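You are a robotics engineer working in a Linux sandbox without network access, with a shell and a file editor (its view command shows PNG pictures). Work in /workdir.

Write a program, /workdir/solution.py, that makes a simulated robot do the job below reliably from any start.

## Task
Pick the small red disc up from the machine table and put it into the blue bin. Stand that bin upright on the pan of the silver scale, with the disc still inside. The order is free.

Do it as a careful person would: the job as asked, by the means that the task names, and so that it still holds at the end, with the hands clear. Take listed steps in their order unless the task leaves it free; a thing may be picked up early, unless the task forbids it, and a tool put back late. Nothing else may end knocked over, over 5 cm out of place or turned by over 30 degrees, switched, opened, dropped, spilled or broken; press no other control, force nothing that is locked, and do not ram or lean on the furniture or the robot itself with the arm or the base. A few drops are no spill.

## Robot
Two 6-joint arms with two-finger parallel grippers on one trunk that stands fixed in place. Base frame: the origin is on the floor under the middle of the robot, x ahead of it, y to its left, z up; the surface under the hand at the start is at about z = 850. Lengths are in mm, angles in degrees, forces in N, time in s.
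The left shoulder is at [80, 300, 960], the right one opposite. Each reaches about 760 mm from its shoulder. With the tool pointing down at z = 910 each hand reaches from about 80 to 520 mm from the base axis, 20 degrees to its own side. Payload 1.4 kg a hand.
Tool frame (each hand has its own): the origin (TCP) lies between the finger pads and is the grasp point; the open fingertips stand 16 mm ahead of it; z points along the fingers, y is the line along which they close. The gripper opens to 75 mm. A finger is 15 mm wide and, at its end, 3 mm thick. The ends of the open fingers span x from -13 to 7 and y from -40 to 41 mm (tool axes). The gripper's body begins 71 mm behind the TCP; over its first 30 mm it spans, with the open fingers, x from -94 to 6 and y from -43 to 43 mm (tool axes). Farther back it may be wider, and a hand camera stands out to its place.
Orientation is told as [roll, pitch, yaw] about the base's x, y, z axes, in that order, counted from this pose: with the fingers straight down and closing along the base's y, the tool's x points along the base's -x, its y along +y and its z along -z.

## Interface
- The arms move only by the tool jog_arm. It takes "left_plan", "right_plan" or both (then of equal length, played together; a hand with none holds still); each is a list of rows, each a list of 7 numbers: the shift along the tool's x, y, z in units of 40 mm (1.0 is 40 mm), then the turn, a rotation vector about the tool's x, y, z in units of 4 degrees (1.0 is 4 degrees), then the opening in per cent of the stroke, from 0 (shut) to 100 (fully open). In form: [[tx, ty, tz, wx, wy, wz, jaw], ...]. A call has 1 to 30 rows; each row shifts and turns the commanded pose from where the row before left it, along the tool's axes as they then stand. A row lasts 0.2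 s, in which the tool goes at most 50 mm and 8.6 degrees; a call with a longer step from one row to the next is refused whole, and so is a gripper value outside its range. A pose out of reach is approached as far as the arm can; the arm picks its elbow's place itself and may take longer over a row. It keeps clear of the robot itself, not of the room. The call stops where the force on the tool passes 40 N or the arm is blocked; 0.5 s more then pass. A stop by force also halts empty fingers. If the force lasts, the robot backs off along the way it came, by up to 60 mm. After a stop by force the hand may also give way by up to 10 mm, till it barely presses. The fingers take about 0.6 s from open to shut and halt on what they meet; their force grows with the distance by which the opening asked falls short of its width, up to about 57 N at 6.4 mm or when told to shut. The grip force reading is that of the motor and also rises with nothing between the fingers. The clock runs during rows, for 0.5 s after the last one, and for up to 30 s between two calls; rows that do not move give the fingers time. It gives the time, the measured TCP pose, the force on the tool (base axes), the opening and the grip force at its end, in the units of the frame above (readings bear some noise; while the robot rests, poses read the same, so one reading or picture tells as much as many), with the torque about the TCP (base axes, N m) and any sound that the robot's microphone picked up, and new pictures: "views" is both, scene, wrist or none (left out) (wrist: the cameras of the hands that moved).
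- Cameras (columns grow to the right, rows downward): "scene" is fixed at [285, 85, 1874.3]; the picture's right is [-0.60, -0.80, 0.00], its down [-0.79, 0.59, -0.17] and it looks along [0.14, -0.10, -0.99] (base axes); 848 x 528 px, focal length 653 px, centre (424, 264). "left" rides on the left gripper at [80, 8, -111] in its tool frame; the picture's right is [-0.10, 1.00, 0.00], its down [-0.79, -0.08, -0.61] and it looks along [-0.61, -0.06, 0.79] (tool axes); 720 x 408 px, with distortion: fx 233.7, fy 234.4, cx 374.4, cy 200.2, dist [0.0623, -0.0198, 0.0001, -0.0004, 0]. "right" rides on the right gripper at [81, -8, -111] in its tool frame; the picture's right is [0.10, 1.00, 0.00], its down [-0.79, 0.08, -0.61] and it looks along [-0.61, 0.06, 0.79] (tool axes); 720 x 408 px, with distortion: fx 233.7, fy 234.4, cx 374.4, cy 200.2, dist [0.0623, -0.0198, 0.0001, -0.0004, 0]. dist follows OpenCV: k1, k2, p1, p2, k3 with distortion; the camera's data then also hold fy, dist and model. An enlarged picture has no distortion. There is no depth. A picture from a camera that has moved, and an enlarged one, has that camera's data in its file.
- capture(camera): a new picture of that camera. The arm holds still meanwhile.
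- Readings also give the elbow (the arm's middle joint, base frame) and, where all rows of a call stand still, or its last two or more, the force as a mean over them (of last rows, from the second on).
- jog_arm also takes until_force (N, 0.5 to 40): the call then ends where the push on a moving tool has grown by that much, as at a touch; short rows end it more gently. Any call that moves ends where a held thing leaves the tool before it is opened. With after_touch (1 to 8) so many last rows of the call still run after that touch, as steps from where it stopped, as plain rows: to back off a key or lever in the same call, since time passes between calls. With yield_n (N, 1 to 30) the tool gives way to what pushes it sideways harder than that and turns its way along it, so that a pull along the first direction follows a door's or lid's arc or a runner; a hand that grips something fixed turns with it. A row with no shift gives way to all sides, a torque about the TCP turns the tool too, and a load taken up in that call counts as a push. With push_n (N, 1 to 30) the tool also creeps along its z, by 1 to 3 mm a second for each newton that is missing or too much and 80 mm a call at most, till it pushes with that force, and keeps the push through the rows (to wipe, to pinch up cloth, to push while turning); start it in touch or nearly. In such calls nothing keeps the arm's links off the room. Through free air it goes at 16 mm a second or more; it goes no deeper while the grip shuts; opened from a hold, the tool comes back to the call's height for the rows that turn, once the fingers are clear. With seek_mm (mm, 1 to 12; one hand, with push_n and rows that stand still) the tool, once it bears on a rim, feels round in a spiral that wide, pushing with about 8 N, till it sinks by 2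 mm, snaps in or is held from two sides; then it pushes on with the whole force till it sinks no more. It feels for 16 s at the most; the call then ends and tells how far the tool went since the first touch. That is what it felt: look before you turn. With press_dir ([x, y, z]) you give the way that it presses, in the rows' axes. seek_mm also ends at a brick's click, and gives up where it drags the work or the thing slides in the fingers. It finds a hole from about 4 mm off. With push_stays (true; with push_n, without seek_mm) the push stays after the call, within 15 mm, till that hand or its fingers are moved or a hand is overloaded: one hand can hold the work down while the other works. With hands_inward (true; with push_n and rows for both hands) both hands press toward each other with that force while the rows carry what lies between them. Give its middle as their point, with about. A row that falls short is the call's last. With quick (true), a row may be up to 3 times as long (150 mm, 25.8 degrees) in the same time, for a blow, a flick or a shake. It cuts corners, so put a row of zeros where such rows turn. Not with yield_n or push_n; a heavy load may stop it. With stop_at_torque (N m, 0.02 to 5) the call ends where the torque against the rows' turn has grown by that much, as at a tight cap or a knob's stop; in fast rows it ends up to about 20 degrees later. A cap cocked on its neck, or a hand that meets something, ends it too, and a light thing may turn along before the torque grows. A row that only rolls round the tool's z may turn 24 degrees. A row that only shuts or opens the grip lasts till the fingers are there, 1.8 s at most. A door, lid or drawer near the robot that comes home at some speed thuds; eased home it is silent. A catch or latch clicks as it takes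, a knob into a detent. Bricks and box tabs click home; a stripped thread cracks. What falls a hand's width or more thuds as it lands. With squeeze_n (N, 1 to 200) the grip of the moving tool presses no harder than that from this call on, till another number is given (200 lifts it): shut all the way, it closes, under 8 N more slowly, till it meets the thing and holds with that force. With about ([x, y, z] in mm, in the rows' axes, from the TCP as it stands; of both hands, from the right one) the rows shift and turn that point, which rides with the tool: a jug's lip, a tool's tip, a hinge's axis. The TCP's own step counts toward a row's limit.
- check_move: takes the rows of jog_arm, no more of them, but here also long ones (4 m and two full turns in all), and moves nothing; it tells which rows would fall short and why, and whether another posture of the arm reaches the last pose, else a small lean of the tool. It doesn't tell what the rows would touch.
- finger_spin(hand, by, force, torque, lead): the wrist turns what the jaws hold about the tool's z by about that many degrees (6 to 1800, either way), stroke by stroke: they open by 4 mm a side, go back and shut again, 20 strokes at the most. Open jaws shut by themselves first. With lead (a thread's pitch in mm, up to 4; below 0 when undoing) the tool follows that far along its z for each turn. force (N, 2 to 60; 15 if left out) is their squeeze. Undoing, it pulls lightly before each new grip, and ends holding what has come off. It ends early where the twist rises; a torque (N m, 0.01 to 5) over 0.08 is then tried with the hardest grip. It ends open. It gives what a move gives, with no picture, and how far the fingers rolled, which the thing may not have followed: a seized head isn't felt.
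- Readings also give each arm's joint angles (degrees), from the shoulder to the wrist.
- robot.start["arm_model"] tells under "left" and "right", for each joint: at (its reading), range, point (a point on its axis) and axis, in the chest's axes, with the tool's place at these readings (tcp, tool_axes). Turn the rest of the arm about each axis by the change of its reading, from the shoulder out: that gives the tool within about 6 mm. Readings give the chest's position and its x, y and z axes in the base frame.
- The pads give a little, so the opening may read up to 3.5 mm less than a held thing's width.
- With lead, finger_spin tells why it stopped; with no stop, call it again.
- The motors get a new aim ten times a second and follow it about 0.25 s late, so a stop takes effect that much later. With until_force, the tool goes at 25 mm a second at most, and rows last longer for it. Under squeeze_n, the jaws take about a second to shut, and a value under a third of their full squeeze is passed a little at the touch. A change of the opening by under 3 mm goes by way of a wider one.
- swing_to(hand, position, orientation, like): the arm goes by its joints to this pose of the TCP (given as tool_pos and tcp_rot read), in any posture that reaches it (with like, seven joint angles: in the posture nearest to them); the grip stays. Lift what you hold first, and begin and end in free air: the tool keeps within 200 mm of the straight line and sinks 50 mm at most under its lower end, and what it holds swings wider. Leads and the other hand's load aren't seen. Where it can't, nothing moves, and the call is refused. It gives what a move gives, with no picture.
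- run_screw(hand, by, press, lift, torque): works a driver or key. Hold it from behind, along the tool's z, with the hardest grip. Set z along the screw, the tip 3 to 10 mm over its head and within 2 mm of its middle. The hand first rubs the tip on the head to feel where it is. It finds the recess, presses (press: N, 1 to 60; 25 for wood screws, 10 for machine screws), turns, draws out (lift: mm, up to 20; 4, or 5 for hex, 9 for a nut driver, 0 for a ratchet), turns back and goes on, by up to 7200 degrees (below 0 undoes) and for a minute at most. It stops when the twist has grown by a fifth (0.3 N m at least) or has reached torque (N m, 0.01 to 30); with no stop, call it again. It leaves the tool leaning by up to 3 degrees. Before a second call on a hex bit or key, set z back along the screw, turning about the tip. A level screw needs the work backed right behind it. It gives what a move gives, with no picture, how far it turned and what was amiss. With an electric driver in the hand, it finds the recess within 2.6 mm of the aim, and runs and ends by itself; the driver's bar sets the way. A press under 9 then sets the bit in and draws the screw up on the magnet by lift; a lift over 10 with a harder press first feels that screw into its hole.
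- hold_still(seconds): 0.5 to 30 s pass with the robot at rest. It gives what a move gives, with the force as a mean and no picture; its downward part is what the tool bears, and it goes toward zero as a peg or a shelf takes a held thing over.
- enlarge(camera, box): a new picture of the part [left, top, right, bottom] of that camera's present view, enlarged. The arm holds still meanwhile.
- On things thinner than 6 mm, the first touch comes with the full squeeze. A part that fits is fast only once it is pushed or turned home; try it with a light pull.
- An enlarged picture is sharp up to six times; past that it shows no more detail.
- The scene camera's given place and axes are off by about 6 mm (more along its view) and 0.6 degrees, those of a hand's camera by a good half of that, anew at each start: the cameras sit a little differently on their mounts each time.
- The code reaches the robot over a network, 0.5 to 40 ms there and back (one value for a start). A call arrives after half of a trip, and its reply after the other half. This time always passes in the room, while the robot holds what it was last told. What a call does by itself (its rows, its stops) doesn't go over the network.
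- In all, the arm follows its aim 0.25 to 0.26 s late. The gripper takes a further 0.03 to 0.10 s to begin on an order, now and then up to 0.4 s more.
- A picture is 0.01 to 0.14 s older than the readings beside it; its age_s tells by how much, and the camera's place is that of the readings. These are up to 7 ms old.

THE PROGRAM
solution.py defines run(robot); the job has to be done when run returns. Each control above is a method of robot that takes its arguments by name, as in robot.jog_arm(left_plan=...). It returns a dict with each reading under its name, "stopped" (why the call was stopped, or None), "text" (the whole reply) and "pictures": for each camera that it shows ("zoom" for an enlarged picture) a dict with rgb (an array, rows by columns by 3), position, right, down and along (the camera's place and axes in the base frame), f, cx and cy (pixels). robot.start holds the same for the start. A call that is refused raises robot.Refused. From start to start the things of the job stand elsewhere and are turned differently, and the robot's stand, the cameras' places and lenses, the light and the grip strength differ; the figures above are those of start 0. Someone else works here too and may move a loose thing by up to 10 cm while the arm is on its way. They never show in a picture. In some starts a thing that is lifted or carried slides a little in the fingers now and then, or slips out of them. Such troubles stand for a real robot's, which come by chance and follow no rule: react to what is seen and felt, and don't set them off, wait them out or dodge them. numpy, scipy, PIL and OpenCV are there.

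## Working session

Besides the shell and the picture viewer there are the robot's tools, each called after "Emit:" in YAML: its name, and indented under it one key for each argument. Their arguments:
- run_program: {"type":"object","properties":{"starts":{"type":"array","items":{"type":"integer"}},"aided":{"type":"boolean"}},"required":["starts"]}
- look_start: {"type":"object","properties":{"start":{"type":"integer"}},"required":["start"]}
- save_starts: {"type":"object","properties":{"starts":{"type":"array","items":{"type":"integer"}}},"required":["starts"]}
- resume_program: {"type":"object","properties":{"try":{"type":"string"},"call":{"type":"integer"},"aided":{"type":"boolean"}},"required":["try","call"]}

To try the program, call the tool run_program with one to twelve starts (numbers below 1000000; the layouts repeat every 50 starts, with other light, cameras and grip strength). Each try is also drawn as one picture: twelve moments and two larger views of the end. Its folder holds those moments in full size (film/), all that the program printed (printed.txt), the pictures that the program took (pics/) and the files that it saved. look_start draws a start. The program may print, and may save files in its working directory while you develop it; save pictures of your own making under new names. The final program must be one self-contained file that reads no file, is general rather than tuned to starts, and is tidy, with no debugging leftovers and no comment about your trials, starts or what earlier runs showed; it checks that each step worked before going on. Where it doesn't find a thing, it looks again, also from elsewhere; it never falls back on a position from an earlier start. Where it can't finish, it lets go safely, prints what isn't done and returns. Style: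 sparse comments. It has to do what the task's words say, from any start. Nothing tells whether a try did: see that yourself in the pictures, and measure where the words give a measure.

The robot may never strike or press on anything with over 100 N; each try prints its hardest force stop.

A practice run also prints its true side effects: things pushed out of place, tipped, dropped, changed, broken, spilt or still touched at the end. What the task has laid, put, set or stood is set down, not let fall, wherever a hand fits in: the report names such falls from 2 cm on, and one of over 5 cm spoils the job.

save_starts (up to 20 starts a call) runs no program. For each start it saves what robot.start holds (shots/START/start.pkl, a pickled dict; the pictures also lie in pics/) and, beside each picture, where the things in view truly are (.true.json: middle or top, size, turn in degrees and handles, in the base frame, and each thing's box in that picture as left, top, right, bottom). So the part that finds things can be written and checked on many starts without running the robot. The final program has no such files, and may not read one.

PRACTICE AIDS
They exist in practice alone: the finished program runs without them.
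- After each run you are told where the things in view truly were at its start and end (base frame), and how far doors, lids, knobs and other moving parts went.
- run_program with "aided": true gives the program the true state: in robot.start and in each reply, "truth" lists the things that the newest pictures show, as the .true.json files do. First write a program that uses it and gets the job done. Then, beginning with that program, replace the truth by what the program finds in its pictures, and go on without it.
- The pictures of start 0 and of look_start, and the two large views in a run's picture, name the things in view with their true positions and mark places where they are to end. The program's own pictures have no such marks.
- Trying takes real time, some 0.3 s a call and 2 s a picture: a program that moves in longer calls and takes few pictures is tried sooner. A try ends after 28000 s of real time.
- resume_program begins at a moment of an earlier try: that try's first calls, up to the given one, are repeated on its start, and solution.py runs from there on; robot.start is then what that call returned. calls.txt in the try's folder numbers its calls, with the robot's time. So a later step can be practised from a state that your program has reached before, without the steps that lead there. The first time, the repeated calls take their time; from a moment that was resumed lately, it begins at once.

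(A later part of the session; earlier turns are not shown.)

```bash
cd /workdir; cat src/d_hand.py src/e_job.py
```

```text
# ---------------------------------------------------------------- cameras

def around(T, low, high, margin):
    return apply(T, grid(*zip(np.asarray(low) - margin, np.asarray(high) + margin)).T)


def standing(view, edge, seen, scale):
    """The bin that is seen, put down on the table, on the scale or leaning on the scale's edge."""
    feet = grid((-45, -20, 0, 20, 45), (-43, -15, 8, 30, 59), (0,)).T
    seen = onto_level(view, seen, (TABLE_Z + PAN_Z) / 2)
    on_scale = scale_distance(apply(np.linalg.inv(scale) @ seen, feet) * [1, 1, 0]) <= 0
    if on_scale.any() and on_scale.mean() < 0.6 and tilt_of(seen) > 6:
        gaps = apply(seen, feet)[:, 2] - np.where(on_scale, PAN_Z, TABLE_Z)
        return onto_level(view, seen, seen[2, 3] - gaps.min())
    upright = onto_level(view, pose(*seen[:3, 3], yaw_of(seen)), PAN_Z if on_scale.mean() > 0.5 else TABLE_Z)
    fit = fit_outline(view, BIN, edge, upright, (15, 0.01, 0.01, 5), (3, 0.8))
    log('   upright %.2f' % fit.match)
    return fit.pose


class Camera:
    """A camera that finds the disc and the bin in enlarged pictures."""

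    def __init__(self, robot, name):
        self.robot, self.name = robot, name
        self.picture = robot.start["pictures"][name]

    def plain_view(self):
        return View(self.picture)

    def misplacement(self):
        return np.zeros(3)

    def overview(self):
        return View(self.robot.capture(camera=self.name)["pictures"][self.name])

    def enlarge(self, box):
        reply = self.robot.enlarge(camera=self.name, box=[int(v) for v in box])
        return View(reply["pictures"]["zoom"], self.misplacement())

    def look(self, points):
        plain = self.plain_view()
        pixels, size = plain.project(points), np.array(plain.rgb.shape[1::-1])
        low = np.clip(pixels.min(0), 0, size - 40)
        return self.enlarge([*low, *np.clip(pixels.max(0), low + 40, size)])

    def edge(self, view, channel):
        """The border of a colour, without the stretches where the disc and the bin hide each other."""
        edge = colour_edge(view, channel)
        if channel == BLUE:
            red = cv2.dilate(colour_mask(view.rgb, RED), np.ones((15, 15), np.uint8))
            edge = edge[map_coordinates(red, edge.T[::-1], order=0) == 0]
        return edge

    def fit_disc(self, view, guess):
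        spots = [point for area, point in blobs(view, RED, guess[2, 3] + 3) if area > 100]
        if not spots:
            return Fit(guess)
        spot = min(spots, key=lambda point: np.linalg.norm(point - guess[:3, 3]))
        edge = self.edge(view, RED)
        size = view.mm_per_pixel(spot)
        edge = convex_part(edge[np.linalg.norm(edge - view.project(spot), axis=1) * size < 40], 0.4 / size)
        fit = fit_outline(view, DISC, edge, shifted(guess, spot - [0, 0, 3] - guess[:3, 3]), (25, 25, 5, 0.1), (3, 0.5))
        keep(view, edge, fit, 'disc')
        log('disc', self.name, fit.pose[:3, 3], turn_between(np.eye(4), fit.pose), '%.2f %.0f' % (fit.match, fit.length))
        return fit

    def find_disc(self, guess, doubt):
        """The disc near where it is expected, or None."""
        fit = self.fit_disc(self.look(around(guess, (-20, -20, 0), (20, 20, 0), np.array([doubt, doubt, 5]))), guess)
        return fit.pose if fit.match > 0.7 and fit.length > 35 else None

    def find_bin(self, guess, doubt):
        """The bin near where it is expected, or None."""
        view = self.look(around(guess, *BIN_BOX, doubt))
        edge = self.edge(view, BLUE)
        rough = fit_outline(view, BIN, edge, guess, (doubt / 2, doubt / 4, doubt / 12, doubt / 8), (doubt / 2, 4))
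        fits = [fit_outline(view, BIN, edge, start, (3, 3, 1, 1), (2, 0.7)) for start in (guess, rough.pose)]
        fit = max(fits, key=lambda fit: fit.match)
        keep(view, edge, fit)
        log('bin', self.name, fit.pose[:3, 3], lean_of(fit.pose), '%.1f %.2f %.0f' % (yaw_of(fit.pose), fit.match, fit.length))
        return fit.pose if fit.match > 0.3 and fit.length > 100 else None

    def search_bin(self, overview, scale):
        """The bin, anywhere in the picture and turned any way, or None."""
        for area, point in blobs(overview, BLUE, TABLE_Z + 42):
            if not 4000 < area < 40000:
                continue
            middle = pose(*point[:2], TABLE_Z)
            view = self.look(around(middle, (-90, -90, 0), (90, 90, BIN_RIM), 15))
            edge = self.edge(view, BLUE)
            fits = [fit_outline(view, BIN, edge, middle @ pose(yaw=yaw), (15, 15, 2, 30), (8, 2)) for yaw in range(0, 360, 45)]
            likeliest = sorted(fits, key=lambda fit: -fit.match)[:3]
            fits = [fit_outline(view, BIN, edge, fit.pose @ pose(yaw=flip), (15, 15, 5, 5), (4, 1.5, 0.6))
                    for fit in likeliest for flip in (0, 180)]
            fit = max(fits, key=lambda fit: fit.match)
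            log('search', self.name, fit.pose[:3, 3], lean_of(fit.pose), ['%.0f %.2f' % (yaw_of(f.pose), f.match) for f in fits], '%.0f' % fit.length)
            if fit.match > 0.6 and fit.length > 150:
                return standing(view, edge, fit.pose, scale)
        return None

    def search_disc(self, overview, bin_pose):
        """The disc nearest to the bin, or None; one that the bin hides in part counts too."""
        spots = [point for area, point in blobs(overview, RED, bin_pose[2, 3] + 4) if 40 < area < 3000]
        for point in sorted(spots, key=lambda point: np.linalg.norm(point - bin_pose[:3, 3])):
            gap = box_distance(apply(np.linalg.inv(bin_pose), [point])[0], *BIN_BOX)
            if gap > 450:
                break
            guess = pose(*point[:2], bin_pose[2, 3] + BIN_FLOOR if gap < 0 else TABLE_Z)
            view = self.look(around(guess, (-50, -50, 0), (50, 50, 5), 0))
            fit = self.fit_disc(view, guess)
            if fit.length > (25 if gap < 70 else 70) and abs(fit.pose[2, 3] - guess[2, 3]) < 70:
                return pose(*onto_level(view, fit.pose, guess[2, 3])[:3, 3])
            if gap < 0:
                return guess
        return None


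# ---------------------------------------------------------------- arms

def attitude(T):
    """The arguments of tool() that give this pose."""
    roll, pitch, yaw = Rotation.from_matrix((T @ FINGERS_DOWN)[:3, :3]).as_euler("xyz", degrees=True)
    return np.array([*T[:3, 3], yaw, -pitch, roll])


class Hand(Camera):
    """One arm with its camera. Its poses are those of its readings, and so are the poses that it finds."""

    def __init__(self, robot, name):
        super().__init__(robot, name)
        self.read(robot.start)
        self.command = self.pose_at_start = self.pose
        self.jaw = min(self.opening, STROKE)
        self.lens_error = None
        self.offset, self.twist = np.zeros(3), np.zeros(3)
        self.rest = leaned(name, tool(270, 440 * HANDS[name], 1000, 20 * HANDS[name], 10))

    def read(self, reply):
        roll, pitch, yaw = reply[self.name + "_tcp_rot"]
        self.pose = tool(*reply[self.name + "_tool_pos"], yaw, -pitch, roll)
        self.opening = reply[self.name + "_opening"]

    def expect(self, T):
        """Where this arm's readings will find what the scene camera shows at T."""
        return shifted(turned(T, self.twist), self.offset)

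    def learn(self, surveyed, seen):
        if np.linalg.norm((seen - surveyed)[:3, 3]) > 48 or np.linalg.norm(turn_between(surveyed, seen)) > 14:
            raise Retry("a thing is no longer where it was")
        self.offset, self.twist = (seen - surveyed)[:3, 3], turn_between(surveyed, seen)
        log('   offset', self.offset, self.twist)

    def reach(self, T):
        return reach(self.name, self.expect(T))

    def follow(self, path):
        """Runs through the poses, one a row."""
        for first in range(0, len(path), 30):
            part, rows = path[first:first + 30], []
            for before, T in zip([self.command] + part, part):
                step = np.linalg.inv(before) @ T
                turn = Rotation.from_matrix(step[:3, :3]).as_rotvec(degrees=True)
                rows.append([float(v) for v in (*step[:3, 3] / 40, *turn / 4, 100 * self.jaw / STROKE)])
            try:
                reply = self.robot.jog_arm(**{self.name + "_plan": rows})
            except self.robot.Refused as refusal:
                raise Retry(f"a move of the {self.name} hand was refused: {refusal}") from None
            self.command = part[-1]
            self.read(reply)
            log('  ', self.name, 't', reply['time_s'], len(rows), 'cmd', attitude(self.command), 'err', attitude(self.pose) - attitude(self.command), 'm%.0f' % reach(self.name, self.command), 'F', reply[self.name + '_force'], 'op', self.opening, reply[self.name + '_grasp_force'], reply['stopped'] or '', [(k, v) for k, v in reply.items() if k not in STD and 'allow' not in k and 'mean' not in k] or '')
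            if reply["stopped"] or np.linalg.norm((self.pose - self.command)[:3, 3]) > 30:
                self.command = self.pose
                raise Retry(f"the {self.name} hand was stopped: {reply['stopped'] or 'it fell short'}")
            if self.jaw == 0 and not self.holds():
                raise Retry(f"the {self.name} hand holds nothing")

    def route(self, stations, speed, lean):
        """Rows along straight lines through the stations, easing in and out."""
        keys = [attitude(T) for T in [self.command] + stations]
        fine = np.vstack([np.linspace(a, b, 30) for a, b in zip(keys, keys[1:])])
        if lean:
            fine = np.array([attitude(leaned(self.name, tool(*key))) for key in fine])
            fine = np.vstack([keys[0], fine, keys[-1]])
        steps = np.diff(fine, axis=0)
        rows = np.maximum(np.linalg.norm(steps[:, :3], axis=1) / (0.2 * speed), abs(steps[:, 3:]).sum(1) / 6)
        clock = np.r_[0, np.cumsum(rows + 1e-9)]
        pace = np.ones(int(np.ceil(clock[-1])) + 1)
        pace[[0, -1]] = 0.5
        ticks = np.cumsum(pace) / pace.sum() * clock[-1]
        return list(tool(*[np.interp(ticks, clock, column) for column in fine.T]))

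    def move(self, *stations, speed=150, lean=False):
        self.follow(self.route(list(stations), speed, lean))

    def nudge(self, by, speed=60):
        self.move(shifted(self.command, by), speed=speed)

    def settle(self, goal, within=2.5, speed=70):
        """Goes to the goal in free air and takes up what the soft joints leave of the way."""
        self.move(goal, speed=speed)
        return self.trim(goal, within)

    def trim(self, goal, within):
        """Returns the distance that is left; within may differ along x, y and z."""
        for _ in range(4):
            miss = (goal - self.pose)[:3, 3]
            if np.linalg.norm(miss / within) < 1 or np.linalg.norm((self.command - goal)[:3, 3]) > 16:
                break
            self.nudge(0.9 * miss)
        return np.linalg.norm((goal - self.pose)[:3, 3])

    def touch_down(self, height):
        """Sinks till the hand no longer follows its command, which should be near this height."""
        self.nudge([0, 0, min(height - self.command[2, 3], 0)], speed=40)
        while self.pose[2, 3] > height - 25:
            lag = (self.pose - self.command)[2, 3]
            if lag > (11 if self.pose[2, 3] < height + 7 else 18):
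                return
            self.nudge([0, 0, -5])
        raise Retry("there is nothing to set down on")

    def grip(self, opening):
        self.jaw = opening
        self.follow([self.command] * 4)

    def holds(self):
        return self.jaw == 0 and self.opening > 1

    def over(self, T, level):
        """The pose raised, and leaned where need be, till all of the hand is over a level."""
        raised = leaned(self.name, T)
        for _ in range(3):
            lowest = apply(raised, hand_points(STROKE))[:, 2].min()
            T = shifted(T, [0, 0, max(level - lowest, 0)])
            raised = leaned(self.name, T)
        return raised

    def travel(self, goal, level, speed=170):
        """Rises over a level and goes to above the goal."""
        self.move(self.over(self.command, level), self.over(goal, level), speed=speed, lean=True)

    def park(self, level):
        if apart(self.command, self.rest) > 5:
            self.travel(self.rest, level)

    def plain_view(self):
        return View(self.picture).moved(self.pose @ np.linalg.inv(self.pose_at_start))

    def lens(self):
        return self.plain_view().origin + self.misplacement()

    def misplacement(self):
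        return np.zeros(3) if self.lens_error is None else self.pose[:3, :3] @ self.lens_error

    def overview(self):
        return self.enlarge([0, 0, *self.picture["rgb"].shape[1::-1]])

    def calibrate(self):
        """Finds where the camera really sits from where it shows the open fingertips."""
        if self.lens_error is not None:
            return
        view = self.look(around(self.pose, (7, -40, -15), (7, 40, 25), np.array([0, 25, 10])))
        seen = fingertips(view, self.pose, self.opening)
        if seen is None:
            return
        lens = apply(np.linalg.inv(self.pose), [view.origin])[0]
        true = np.array([(7, side * (self.opening / 2 + 0.9), 13.7) for side in (-1, 1)])
        across = [np.eye(3) - np.outer(ray, ray) / (ray @ ray) for ray in seen - lens]
        error = np.linalg.solve(sum(across), sum(a @ (tip - lens) for a, tip in zip(across, true)))
        log('lens', self.name, error)
        if np.linalg.norm(error) < 22:
            self.lens_error = error

    def edge(self, view, channel):
        """The border of a colour, without the stretches where the hand hides it."""
        points = hand_points(self.opening)
        near = points[(points[:, 0] < 10) & (points[:, 2] > -70)]
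        pieces = [near[(near[:, 1] * side > 0) & (near[:, 2] > -65)] for side in (-1, 1)] + [near[near[:, 2] < -55]]
        edge = super().edge(view, channel)
        margin = (3 if self.lens_error is not None else 8) / view.mm_per_pixel(self.pose[:3, 3])
        return edge[outline_distance(view, pieces, self.pose, edge) > margin] if len(edge) else edge


# ---------------------------------------------------------------- the steps

def still_there(before, seen, name, slack=14):
    if seen is None or np.linalg.norm((seen - before)[:3, 3]) > slack:
        raise Retry(f"the {name} is no longer where it was")
    return seen


def land_beside(hand, disc, grip):
    """Sets the open fingertips on the table on either side of the disc."""
    yaw, tilt = attitude(grip)[3:5]
    allowed = 0.35 * np.ptp(pad_zone(tilt)), 7.0
    drift = np.zeros(3)
    for _ in range(4):
        hand.settle(shifted(disc @ pose(z=10) @ grip, -drift), (3, 3, 6))
        disc = shifted(disc, (still_there(disc, hand.find_disc(disc, 20), "disc") - disc)[:3, 3])
        hand.trim(shifted(disc @ pose(z=10) @ grip, -drift), (2, 2, 7))
        hand.touch_down((disc @ grip)[2, 3])
        seen = still_there(disc, hand.find_disc(disc, 20), "disc")[:3, 3]
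        between = (hand.pose - disc @ grip + disc)[:3, 3] - [0, 0, 1]
        sight = seen - hand.lens()
        miss = between - hand.lens() - sight * (between - hand.lens())[2] / sight[2]
        log('   MISS', (miss @ pose(yaw=yaw)[:3, :3])[:2], 'z %.1f' % (between[2] - seen[2]), 'tilt %.0f' % tilt)
        if between[2] - seen[2] < 4 and (abs(miss @ pose(yaw=yaw)[:3, :2]) < allowed).all():
            return
        drift += 0.6 * miss
        hand.move(disc @ pose(z=30) @ grip, speed=70)
    raise Retry("the fingertips did not come down beside the disc")


def pick_disc(hand, layout, grip, level):
    hand.jaw = PICK_OPENING
    disc = hand.expect(layout.disc)
    hand.travel(disc @ grip @ pose(z=-80), level)
    hand.calibrate()
    disc = still_there(disc, hand.find_disc(disc, 60), "disc", 60)
    hand.learn(layout.disc, disc)
    if hand.reach(layout.disc @ grip) < 0:
        raise Retry("the disc is out of reach this way")
    hand.move(leaned(hand.name, disc @ grip @ pose(z=-36), 3), speed=80)
    hand.calibrate()
    land_beside(hand, still_there(disc, hand.find_disc(disc, 25), "disc", 20), grip)
    hand.grip(0)
    if not 35.5 < hand.opening < 43:
        raise Retry("the fingers missed the disc")


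def put_disc_in(hand, layout, release, level):
    """Lowers the held disc to the floor of the bin, watching the walls on the way."""
    def station(height):
        return leaned(hand.name, bin_pose @ pose(z=height) @ release, 2)

    bin_pose = hand.expect(layout.bin)
    hand.travel(bin_pose @ release, level)
    bin_pose = still_there(bin_pose, hand.find_bin(bin_pose, 28), "bin", 60)
    hand.learn(layout.bin, bin_pose)
    if hand.reach(layout.bin @ release) < -3:
        raise Retry("the bin's floor is out of reach this way")
    for height in (BIN_RIM, 40, 18):
        hand.settle(station(height), (2.5, 2.5, 8))
        bin_pose = still_there(bin_pose, hand.find_bin(bin_pose, 10), "bin")
    miss = hand.settle(station(0), (3, 3, 2.5))
    log('   RELEASE miss %.1f' % miss, (np.linalg.inv(bin_pose) @ hand.pose - release)[:3, 3])
    if miss > 10:
        raise Retry("the hand does not get down into the bin")
    hand.grip(RELEASE_OPENING)
    hand.move(station(45), station(BIN_RIM + 10), speed=70)


def move_disc(layout, choice, level):
    hand = choice.hand
    pick_disc(hand, layout, choice.grip, level)
    home = hand.pose
    try:
        hand.nudge([0, 0, 30])
        put_disc_in(hand, layout, choice.goal, level)
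    except Retry:
        if hand.holds():
            hand.travel(home, level)
            hand.move(shifted(home, [0, 0, 20]), speed=80, lean=True)
            hand.touch_down(home[2, 3])
        raise


def take_bin(hand, layout, choice, level):
    """Pinches a wall of the bin; returns the bin's pose in the hand."""
    hand.jaw = WALL_OPENING
    bin_pose = hand.expect(layout.bin)
    hand.travel(bin_pose @ choice.grip @ pose(z=-60), level)
    hand.calibrate()
    bin_pose = still_there(bin_pose, hand.find_bin(bin_pose, 28), "bin", 60)
    hand.learn(layout.bin, bin_pose)
    if min(hand.reach(place @ choice.grip) for place in (layout.bin, choice.goal)) < -3:
        raise Retry("the bin is out of reach this way")
    for back in (38, 0):
        hand.settle(bin_pose @ choice.grip @ pose(z=-back), (4, 4, 8))
        hand.calibrate()
        bin_pose = still_there(bin_pose, hand.find_bin(bin_pose, 12), "bin", 20)
    miss = hand.trim(bin_pose @ choice.grip, 3)
    log('   TAKE miss %.1f' % miss, (np.linalg.inv(bin_pose) @ hand.pose - choice.grip)[:3, 3])
    if miss > 8:
        raise Retry("the fingers did not get round the bin's wall")
    hand.grip(0)
    if hand.opening > 16:
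        raise Retry("the fingers missed the bin's wall")
    return np.linalg.inv(hand.pose) @ bin_pose


def carry_way(start, goal, scale):
    """Places of the carried bin, in short legs that stay clear of the machine."""
    def forward(place):
        depth = apply(np.linalg.inv(scale) @ place, BIN_OUTLINE)[:, 0].max()
        return shifted(place, scale[:3, 0] * min(FREE_DEPTH - 8 - depth, 0))

    corners = [start, goal] if apart(start, goal) < 80 else [start, forward(start), forward(goal), goal]
    way = [np.append(start[:2, 3], yaw_of(start))]
    for corner in corners[1:]:
        step = np.append(corner[:2, 3] - way[-1][:2], wrap(yaw_of(corner) - way[-1][2]))
        legs = int(np.ceil(np.linalg.norm(step * [1, 1, 1.5]) / 75))
        way += list(way[-1] + np.outer(np.arange(1, legs + 1) / max(legs, 1), step))
    return [pose(x, y, TABLE_Z + CARRY_HEIGHT, yaw) for x, y, yaw in way]


def carry_bin(hand, held, places):
    """Takes the bin through the places and follows how it hangs in the fingers."""
    for place in places:
        hand.settle(hand.expect(place) @ np.linalg.inv(held), (8, 8, 6), speed=90)
        seen = hand.find_bin(hand.pose @ held, 12)
        if seen is None:
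            seen = hand.find_bin(hand.pose @ held, 40)
        if seen is None:
            raise Retry("the bin has slipped")
        log('   HELD change', (np.linalg.inv(hand.pose @ held) @ seen)[:3, 3], turn_between(hand.pose @ held, seen))
        held = np.linalg.inv(hand.pose) @ seen
    return held


def set_bin_down(hand, held, place):
    goal = hand.expect(place) @ np.linalg.inv(held)
    hand.settle(shifted(goal, [0, 0, 18]), (3, 3, 7))
    hand.touch_down(goal[2, 3])
    log('   SET', (hand.pose - goal)[:3, 3])


def move_bin(scene, layout, choice, level):
    hand = choice.hand
    held = take_bin(hand, layout, choice, level)
    way = carry_way(layout.bin, choice.goal, layout.scale)
    try:
        held = carry_bin(hand, held, way)
        scale = find_scale(scene.overview(), layout.scale)
        if scale is not None and apart(scale, layout.scale) > 12:
            set_bin_down(hand, carry_bin(hand, held, way[-2::-1]), layout.bin)
            raise Retry("the scale is no longer where it was")
        set_bin_down(hand, held, choice.goal)
    except Retry:
        if hand.holds():
            hand.touch_down((hand.expect(layout.bin) @ np.linalg.inv(held))[2, 3] + 9)
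        raise
    finally:
        hand.grip(WALL_OPENING)
        hand.move(hand.command @ pose(z=-55), speed=70)


# ---------------------------------------------------------------- the job

class Job:
    def __init__(self, robot):
        self.scene = Camera(robot, "scene")
        self.hands = [Hand(robot, name) for name in HANDS]
        self.layout = Layout()

    def level(self):
        """The height over which a hand clears the bin."""
        return (PAN_Z if self.layout.bin is None else self.layout.bin[2, 3]) + BIN_RIM + 30

    def park(self):
        for hand in self.hands:
            if hand.jaw < RELEASE_OPENING:
                hand.grip(RELEASE_OPENING)
            hand.park(self.level())

    def survey(self):
        self.park()
        view = self.scene.overview()
        found = Layout(others=dark_discs(view))
        found.scale = find_scale(view, self.layout.scale)
        found.bin = self.scene.search_bin(view, found.scale)
        found.disc = self.scene.search_disc(view, found.bin)
        log('SURVEY bin', found.bin[:3, 3], '%.1f %.1f' % (yaw_of(found.bin), tilt_of(found.bin)), 'disc', None if found.disc is None else found.disc[:3, 3], [o[:2, 3] for o in found.others], 'off pan %.1f' % apart(found.bin, found.scale))
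        self.layout = found

    def run(self):
        for _ in range(10):
            self.survey()
            if self.layout.disc_in_bin() and self.layout.bin_on_pan():
                print('done; off %.1f' % apart(self.layout.bin, self.layout.scale))
                return
            step, choice = plan_next(self.hands, self.layout)
            if not np.isfinite(choice.cost):
                print('no way')
                return
            log('STEP', step, choice.hand.name, '%.1f' % choice.cost)
            print(step, choice.hand.name, end='; ')
            try:
                if step == "disc":
                    move_disc(self.layout, choice, self.level())
                else:
                    move_bin(self.scene, self.layout, choice, self.level())
            except Retry as trouble:
                print(f"Looking again: {trouble}.")
                log('RETRY', trouble)


def run(robot):
    Job(robot).run()
```

```bash
cd /workdir; cat runs/012_start7/log.txt | cut -c1-230; cat runs/012_start7/printed.txt; ls runs/012_start7 runs/012_start7/pics | head -120
```

```text
   left t 2.7 10 cmd [ 270.0  440.0 1000.0   20.0   10.0    0.0] err [ 1.5  0.9  0.2  0.0 -0.6  0.4] m33 F [1.2, 0.8, -0.6] op 75.1 0.0  
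   right t 5.3 10 cmd [ 270.0 -440.0 1000.0  -20.0   10.0   -0.0] err [ 0.3 -2.2 -0.5 -0.3 -0.5 -0.2] m33 F [2.0, -1.0, 0.3] op 75.0 0.1  
scale [('0.56', array([ 655.4, -167.1,   -0.6]))]
search scene [507.5  67.1 862.7] [1.2 1.3] ['-103 0.88', '77 0.61', '-103 0.88', '77 0.61', '76 0.67', '-103 0.88'] 361
   upright 0.69
disc scene [586.4 233.9 846.9] [ 0.8 -0.6 -0.0] 0.99 111
SURVEY bin [512.2  69.2 850.0] -103.3 0.0 disc [585.5 232.7 850.0] [array([601.3, 312.8])] off pan 276.3
STEP disc left 1.2
   left t 16.2 12 cmd [554.0 238.3 973.5 -10.0  21.0   0.1] err [-0.6  1.2  5.2  0.3  0.8  0.2] m15 F [-12.7, 2.2, -4.2] op 68.0 0.0  
lens left [-2.8  1.0  5.0]
disc left [586.7 239.0 847.7] [ 2.0 -2.0 -0.0] 0.95 103
   offset [ 1.2  6.3 -2.3] [ 2.0 -2.0 -0.0]
   left t 18.2 6 cmd [568.2 240.2 898.5 -10.9  21.6   2.5] err [ 1.7  0.3  8.6  0.3  0.7 -0.4] m38 F [-0.1, 0.4, 2.4] op 68.0 0.1  
disc left [584.2 236.8 849.9] [ 2.1 -1.2 -0.0] 0.99 98
   left t 19.5 3 cmd [579.0 236.6 877.3 -10.9  20.8   2.5] err [-0.7  1.3  3.7  0.1  0.2 -0.1] m32 F [-9.1, 1.4, -2.2] op 68.0 0.1  
disc left [583.9 235.7 850.2] [ 2.1 -1.1 -0.0] 0.99 97
   left t 20.7 2 cmd [579.4 234.4 874.2 -10.9  20.8   2.5] err [-0.2  1.5  6.4 -0.0  0.4 -0.1] m32 F [-4.2, 2.2, 0.1] op 68.0 0.0  
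   left t 21.6 2 cmd [579.4 234.4 867.6 -10.9  20.8   2.5] err [ 0.1  1.4  6.7 -0.0  0.6 -0.1] m34 F [1.3, 0.0, 1.9] op 68.0 0.1  
   left t 22.5 2 cmd [579.4 234.4 862.6 -10.9  20.8   2.5] err [ 1.2  1.0  7.3 -0.0  0.8 -0.1] m36 F [1.3, 0.3, 2.0] op 68.0 0.0  
   left t 23.4 2 cmd [579.4 234.4 857.6 -10.9  20.8   2.5] err [ 1.4  1.1 10.3 -0.0  0.8 -0.1] m37 F [4.7, -1.1, 4.6] op 67.9 0.1  
   left t 24.4 2 cmd [579.4 234.4 852.6 -10.9  20.8   2.5] err [ 1.3  1.0 15.1 -0.0  1.0 -0.1] m39 F [7.3, -0.5, 7.6] op 67.9 0.2  
disc left [584.0 234.9 849.8] [ 2.0 -1.2 -0.0] 0.98 97
   MISS [1.1 0.6] z -0.4 tilt 20
   left t 26.1 4 cmd [579.4 234.4 852.6 -10.9  20.8   2.5] err [ 1.1 -0.4 15.0 -0.1  0.9 -0.2] m39 F [-2.4, 0.2, 3.8] op 38.7 56.4  
   left t 27.4 4 cmd [579.4 234.4 882.6 -10.9  20.8   2.5] err [-0.0  0.5  2.2 -0.0  0.3 -0.2] m29 F [0.5, -0.3, 0.8] op 39.0 55.6  
   left t 32.2 21 cmd [ 502.7   70.0  978.4 -107.2   28.8    8.3] err [ 0.4  2.4  4.2  0.1 -0.2  0.8] m13 F [1.6, -0.3, 1.6] op 38.8 55.1  
bin left [513.2  74.4 853.0] [ 1.4 -1.6] -104.1 0.82 290
   offset [1.0 5.2 3.0] [ 1.4 -1.6 -0.8]
   left t 34.0 3 cmd [ 500.5   67.6  953.9 -105.8   28.7    3.6] err [-0.3  1.6  4.7  0.0 -0.2  0.6] m7 F [3.3, -0.9, 2.3] op 38.8 56.0  
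bin left [512.7  73.8 853.0] [ 1.1 -1.9] -104.2 0.76 265
   left t 35.9 4 cmd [ 500.6   68.1  917.8 -105.1   28.4    1.8] err [ 0.0  1.2  0.9  0.2 -0.2  0.1] m18 F [4.1, -0.5, 1.6] op 38.8 55.6  
bin left [512.1  72.7 852.6] [ 0.6 -1.9] -104.0 0.69 361
   left t 37.7 3 cmd [ 500.8   67.7  895.5 -105.0   28.9    1.9] err [-0.7  1.7 -4.0  0.4 -0.5 -0.6] m27 F [9.6, -3.0, 1.4] op 38.8 55.9  
bin left [511.6  73.0 852.5] [ 1.4 -2.0] -103.6 0.57 299
   left t 39.6 3 cmd [ 500.9   67.8  877.4 -104.5   28.2    1.8] err [-0.0  1.1 -0.7  0.1 -0.1 -0.3] m33 F [5.3, -2.0, 0.7] op 38.8 56.1  
   RELEASE miss 1.3 [-1.0 -0.3 -0.8]
   left t 42.0 4 cmd [ 500.9   67.8  877.4 -104.5   28.2    1.8] err [ 0.2  1.6 -1.0  0.2 -0.1 -0.3] m33 F [-0.7, 0.4, -0.6] op 47.9 0.2  
   left t 44.2 8 cmd [ 498.0   65.8  963.4 -105.6   28.7    4.0] err [ 0.9  1.4  2.5 -0.2 -0.1  0.4] m5 F [-11.5, 3.6, -3.8] op 47.9 0.1  
   left t 50.6 29 cmd [ 270.0  440.0 1000.0   20.0   10.0    0.0] err [-0.5 -1.4 -0.6 -0.5  0.3 -0.1] m33 F [-1.2, -1.8, -1.2] op 47.9 0.0  
scale [('0.56', array([ 655.4, -167.1,   -0.6])), ('0.57', array([ 655.3, -166.8,   -0.9]))]
search scene [507.2  66.7 864.7] [1.4 1.0] ['-103 0.88', '77 0.63', '-103 0.88', '77 0.63', '76 0.66', '-103 0.88'] 363
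   upright 0.68
disc scene [502.1  66.1 842.6] [-4.3 -2.0  0.0] 0.95 105
SURVEY bin [512.2  69.2 850.0] -103.3 0.0 disc [500.1  63.8 853.0] [array([601.3, 312.8])] off pan 276.0
STEP bin right 0.7
   right t 62.6 17 cmd [460.0  32.7 972.3 -13.3  45.0  -0.0] err [-1.4 -1.3  3.3 -0.3 -0.2  0.5] m37 F [-4.6, -8.1, -3.8] op 55.7 0.0  
bin right [513.4  85.2 860.7] [ 1.2 -1.7] -102.8 0.68 274
   offset [ 1.2 16.1 10.7] [ 1.2 -1.7  0.4]
   right t 64.9 4 cmd [473.9  42.9 949.5 -14.5  46.4   2.3] err [-1.5  1.2  7.6 -0.9  0.0  1.3] m42 F [0.3, 1.1, 1.0] op 55.7 0.1  
   right t 65.8 2 cmd [475.2  41.9 942.7 -14.5  46.4   2.3] err [-2.0  2.1  6.8 -0.6  0.0  1.1] m45 F [0.8, 2.2, 1.1] op 55.7 0.2  
lens right [-1.2 -0.4  0.8]
bin right [515.2  82.0 861.0] [ 2.1 -2.2] -102.1 0.62 251
   right t 68.0 4 cmd [502.8  33.3 922.8 -14.7  46.6   3.6] err [-2.1 -2.2  3.4  0.1  0.1 -0.7] m48 F [-2.2, -1.0, 0.0] op 55.7 0.1  
bin right [516.0  81.9 861.8] [ 0.9 -1.4] -99.7 0.51 230
   right t 69.4 2 cmd [508.0  35.9 921.6 -14.7  46.6   3.6] err [-0.7  0.6  4.1 -0.6  0.4  0.2] m44 F [-7.9, -8.9, -2.7] op 55.7 0.1  
   TAKE miss 2.8 [-2.6  0.5  0.8]
   right t 71.1 4 cmd [508.0  35.9 921.6 -14.7  46.6   3.6] err [ 0.5  1.2  4.5 -0.5  0.5  0.5] m44 F [0.3, 1.2, 1.8] op 9.1 55.9  
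   right t 72.5 4 cmd [503.2  40.5 966.6 -18.8  47.2   4.8] err [-2.5 -3.0 -3.0  1.0 -0.5 -1.0] m23 F [-8.5, -11.8, -4.7] op 9.1 56.5  
bin right [510.3  88.5 900.6] [ 0.1 -0.6] -101.5 0.57 246
   HELD change [-6.7 -1.0  1.3] [-0.7  0.5  1.1]
   right t 75.2 6 cmd [533.7 -26.2 964.5 -17.6  47.5   5.9] err [-0.2  0.0 -6.8  0.4 -0.3 -1.2] m56 F [4.4, 4.4, 0.7] op 0.0 39.7  
   right t 76.9 4 cmd [533.7 -26.2 964.5 -17.6  47.5   5.9] err [-0.5 -0.5 -6.7  0.9 -0.2 -1.3] m56 F [1.0, 0.7, -1.1] op 56.0 0.1  
   right t 78.5 5 cmd [ 493.5  -19.5 1001.5  -17.6   47.5    5.9] err [ 1.2  0.8 -6.0  0.5 -0.3 -0.3] m58 F [7.9, 7.4, 3.1] op 56.0 0.2  
RETRY the right hand holds nothing
   right t 82.4 16 cmd [ 270.0 -440.0 1000.0  -20.0   10.0   -0.0] err [-1.0  0.9 -0.3 -0.2  0.4 -0.5] m33 F [-2.9, 2.7, -3.2] op 56.0 0.1  
scale [('0.55', array([ 655.4, -167.2,  359.3])), ('0.56', array([ 655.3, -166.7,   -0.9]))]
search scene [530.2  20.8 861.3] [0.8 2.8] ['-96 0.85', '84 0.53', '-96 0.85', '84 0.53', '-96 0.85', '84 0.53'] 336
   upright 0.68
disc scene [527.2  35.2 844.2] [-1.2 -0.1 -0.0] 1.00 111
SURVEY bin [536.3  22.3 850.0] -96.6 0.0 disc [525.3  33.5 853.0] [array([601.3, 312.8])] off pan 223.4
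STEP bin right 0.7
   right t 94.8 16 cmd [487.0  -6.6 973.1  -7.6  46.6   2.1] err [-1.4 -3.1 -0.2 -0.2 -0.3  0.4] m72 F [-1.3, -1.7, -1.0] op 56.0 0.2  
bin right [539.7  36.5 861.7] [ 1.7 -2.9] -96.2 0.68 294
   offset [ 3.4 14.2 11.7] [ 1.7 -2.9  0.3]
   right t 97.0 4 cmd [503.3 -10.5 949.4  -8.5  47.6   3.0] err [-0.6  0.7  7.6 -0.6  0.5  1.0] m80 F [1.0, 1.2, 3.4] op 56.0 0.0  
bin right [539.8  34.5 861.2] [ 1.7 -2.0] -95.7 0.71 277
   right t 99.1 4 cmd [533.0 -14.7 923.6  -7.7  46.7   2.8] err [-3.1 -0.8  3.0 -0.4 -0.0  0.1] m71 F [-4.3, -3.3, 0.2] op 56.0 0.1  
bin right [540.0  33.9 860.7] [ 1.0 -1.8] -94.3 0.51 232
   right t 100.8 2 cmd [537.1 -13.8 921.0  -7.7  46.7   2.8] err [-3.1 -1.3  1.0 -0.2 -0.1 -0.2] m68 F [-4.5, -3.2, -0.2] op 56.0 0.0  
   TAKE miss 1.9 [ 0.6 -0.5 -1.7]
   right t 102.5 4 cmd [537.1 -13.8 921.0  -7.7  46.7   2.8] err [-1.4  0.1  2.6 -0.1  0.2 -0.1] m68 F [-4.0, -3.0, 0.6] op 8.9 56.2  
   right t 103.8 4 cmd [532.6 -11.8 965.7 -10.9  47.8   4.2] err [ -1.8  -4.8 -18.0   2.6  -1.9  -2.9] m54 F [-4.5, -3.6, -4.9] op 8.9 56.2  
   right t 105.0 3 cmd [534.1  -7.5 982.0 -10.9  47.8   4.2] err [-1.8 -3.2 -6.3  1.4 -1.0 -1.2] m43 F [-3.3, -4.6, -2.2] op 8.9 55.8  
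bin right [539.5  38.1 915.0] [-1.5 -1.6] -96.6 0.60 262
   HELD change [-1.3  1.6  2.0] [-2.6  0.1 -0.8]
   right t 107.7 6 cmd [564.7 -78.6 961.4 -10.8  47.5   7.9] err [ -3.6  -1.3 -13.0   1.3  -1.7  -2.1] m77 F [9.7, 6.0, 0.6] op 8.9 56.0  
   right t 108.8 3 cmd [568.0 -77.5 973.1 -10.8  47.5   7.9] err [-2.7 -0.9 -8.6  0.6 -0.9 -1.1] m68 F [-2.7, -0.2, -1.8] op 10.1 55.5  
bin right [572.9 -43.8 873.1] [-3.2 -0.3] -90.6 0.22 68
bin right [570.8 -44.8 875.5] [-0.8  0.9] -94.1 0.23 63
   right t 113.3 7 cmd [568.0 -77.5 932.7 -10.8  47.5   7.9] err [ 9.0  5.3 22.9 -2.9  2.5  3.8] m86 F [4.2, 2.8, 5.6] op 10.0 56.2  
   right t 114.8 4 cmd [568.0 -77.5 932.7 -10.8  47.5   7.9] err [ 9.0  5.7 23.3 -3.0  2.7  4.0] m86 F [2.2, 1.9, 1.2] op 55.8 0.1  [('right hand out of reach, approached as far as the arm can', "row 1 (row 1: the arm can't take t
   right t 116.3 5 cmd [527.1 -77.3 969.6 -10.8  47.5   7.9] err [ 1.4 -1.2 -6.4 -2.7  2.6  3.9] m101 F [4.5, 2.0, 0.3] op 55.8 0.1  
RETRY the bin has slipped
   right t 120.0 15 cmd [ 270.0 -440.0 1000.0  -20.0   10.0   -0.0] err [ -3.0  -1.2 -30.9  -0.5   2.2   2.8] m33 F [-4.1, 4.6, -4.4] op 55.8 0.0  
disc left; bin right; Looking again: the right hand holds nothing.
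bin right; Looking again: the bin has slipped.
Traceback (most recent call last):
  File "solution.py", line 1193, in run
    Job(robot).run()
    ~~~~~~~~~~~~~~^^
  File "solution.py", line 1172, in run
    self.survey()
    ~~~~~~~~~~~^^
  File "solution.py", line 1161, in survey
    self.park()
    ~~~~~~~~~^^
  File "solution.py", line 1158, in park
    hand.park(self.level())
    ~~~~~~~~~^^^^^^^^^^^^^^
  File "solution.py", line 924, in park
    self.travel(self.rest, level)
    ~~~~~~~~~~~^^^^^^^^^^^^^^^^^^
  File "solution.py", line 920, in travel
    self.move(self.over(self.command, level), self.over(goal, level), speed=speed, lean=True)
    ~~~~~~~~~^^^^^^^^^^^^^^^^^^^^^^^^^^^^^^^^^^^^^^^^^^^^^^^^^^^^^^^^^^^^^^^^^^^^^^^^^^^^^^^^
  File "solution.py", line 873, in move
    self.follow(self.route(list(stations), speed, lean))
    ~~~~~~~~~~~^^^^^^^^^^^^^^^^^^^^^^^^^^^^^^^^^^^^^^^^^
  File "solution.py", line 853, in follow
    raise Retry(f"the {self.name} hand was stopped: {reply['stopped'] or 'it fell short'}")
<run_path>.Retry: the right hand was stopped: it fell short
runs/012_start7:
calls.txt
film
film.png
fits.pkl
log.txt
pics
printed.txt
solution.py

runs/012_start7/pics:
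000_left.json
000_left.png
000_right.json
000_right.png
000_scene.json
000_scene.png
004_scene.json
004_scene.png
005_zoom.json
005_zoom.png
006_zoom.json
006_zoom.png
009_zoom.json
009_zoom.png
010_zoom.json
010_zoom.png
013_zoom.json
013_zoom.png
015_zoom.json
015_zoom.png
022_zoom.json
022_zoom.png
027_zoom.json
027_zoom.png
029_zoom.json
029_zoom.png
031_zoom.json
031_zoom.png
034_zoom.json
034_zoom.png
041_scene.json
041_scene.png
042_zoom.json
042_zoom.png
043_zoom.json
043_zoom.png
046_zoom.json
046_zoom.png
047_zoom.json
047_zoom.png
051_zoom.json
051_zoom.png
052_zoom.json
052_zoom.png
054_zoom.json
054_zoom.png
059_zoom.json
059_zoom.png
066_scene.json
066_scene.png
067_zoom.json
067_zoom.png
068_zoom.json
068_zoom.png
071_zoom.json
071_zoom.png
074_zoom.json
074_zoom.png
076_zoom.json
076_zoom.png
082_zoom.json
082_zoom.png
086_zoom.json
086_zoom.png
087_zoom.json
087_zoom.png
```

```bash
cd /workdir; cat dev/mp.py; grep -n "out of reach" runs/012_start7/log.txt | cut -c200-900; python dev/mp.py /tmp/a.png 3 560 runs/012_start7/pics/{071,074,076,082,086,087}_zoom.png; tail -25 runs/012_start7/calls.txt | cut -c1-200
```

```text
import sys,cv2,numpy as np,glob
# usage: mp.py out cols width files...
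out,cols,w=sys.argv[1],int(sys.argv[2]),int(sys.argv[3])
ims=[]
for f in sys.argv[4:]:
    im=cv2.imread(f); im=cv2.resize(im,(w,int(im.shape[0]*w/im.shape[1])),interpolation=cv2.INTER_AREA)
    cv2.putText(im,f.split('/')[-1][:-4],(4,16),0,0.5,(0,255,255),1); ims.append(im)
h=max(i.shape[0] for i in ims)
ims=[np.vstack([i,np.zeros((h-i.shape[0],w,3),np.uint8)]) for i in ims]
while len(ims)%cols: ims.append(ims[0]*0)
cv2.imwrite(out,np.vstack([np.hstack(ims[i:i+cols]) for i in range(0,len(ims),cols)]))
row 1 (row 1: the arm can't take that pose from this posture; short by 0.0 mm and 4.0 degrees)")]
50 76.9 s jog_arm
51 78.5 s jog_arm
52 82.4 s jog_arm
53 82.4 s capture
54 84.3 s enlarge
55 90.4 s enlarge
56 94.8 s jog_arm
57 94.8 s enlarge
58 97.0 s jog_arm
59 97.0 s enlarge
60 99.1 s jog_arm
61 99.1 s enlarge
62 100.8 s jog_arm
63 102.5 s jog_arm
64 103.8 s jog_arm
65 105.0 s jog_arm
66 105.0 s enlarge
67 107.7 s jog_arm
68 108.8 s jog_arm
69 108.8 s enlarge
70 110.1 s enlarge
71 113.3 s jog_arm
72 114.8 s jog_arm
73 116.3 s jog_arm
74 120.0 s jog_arm
```

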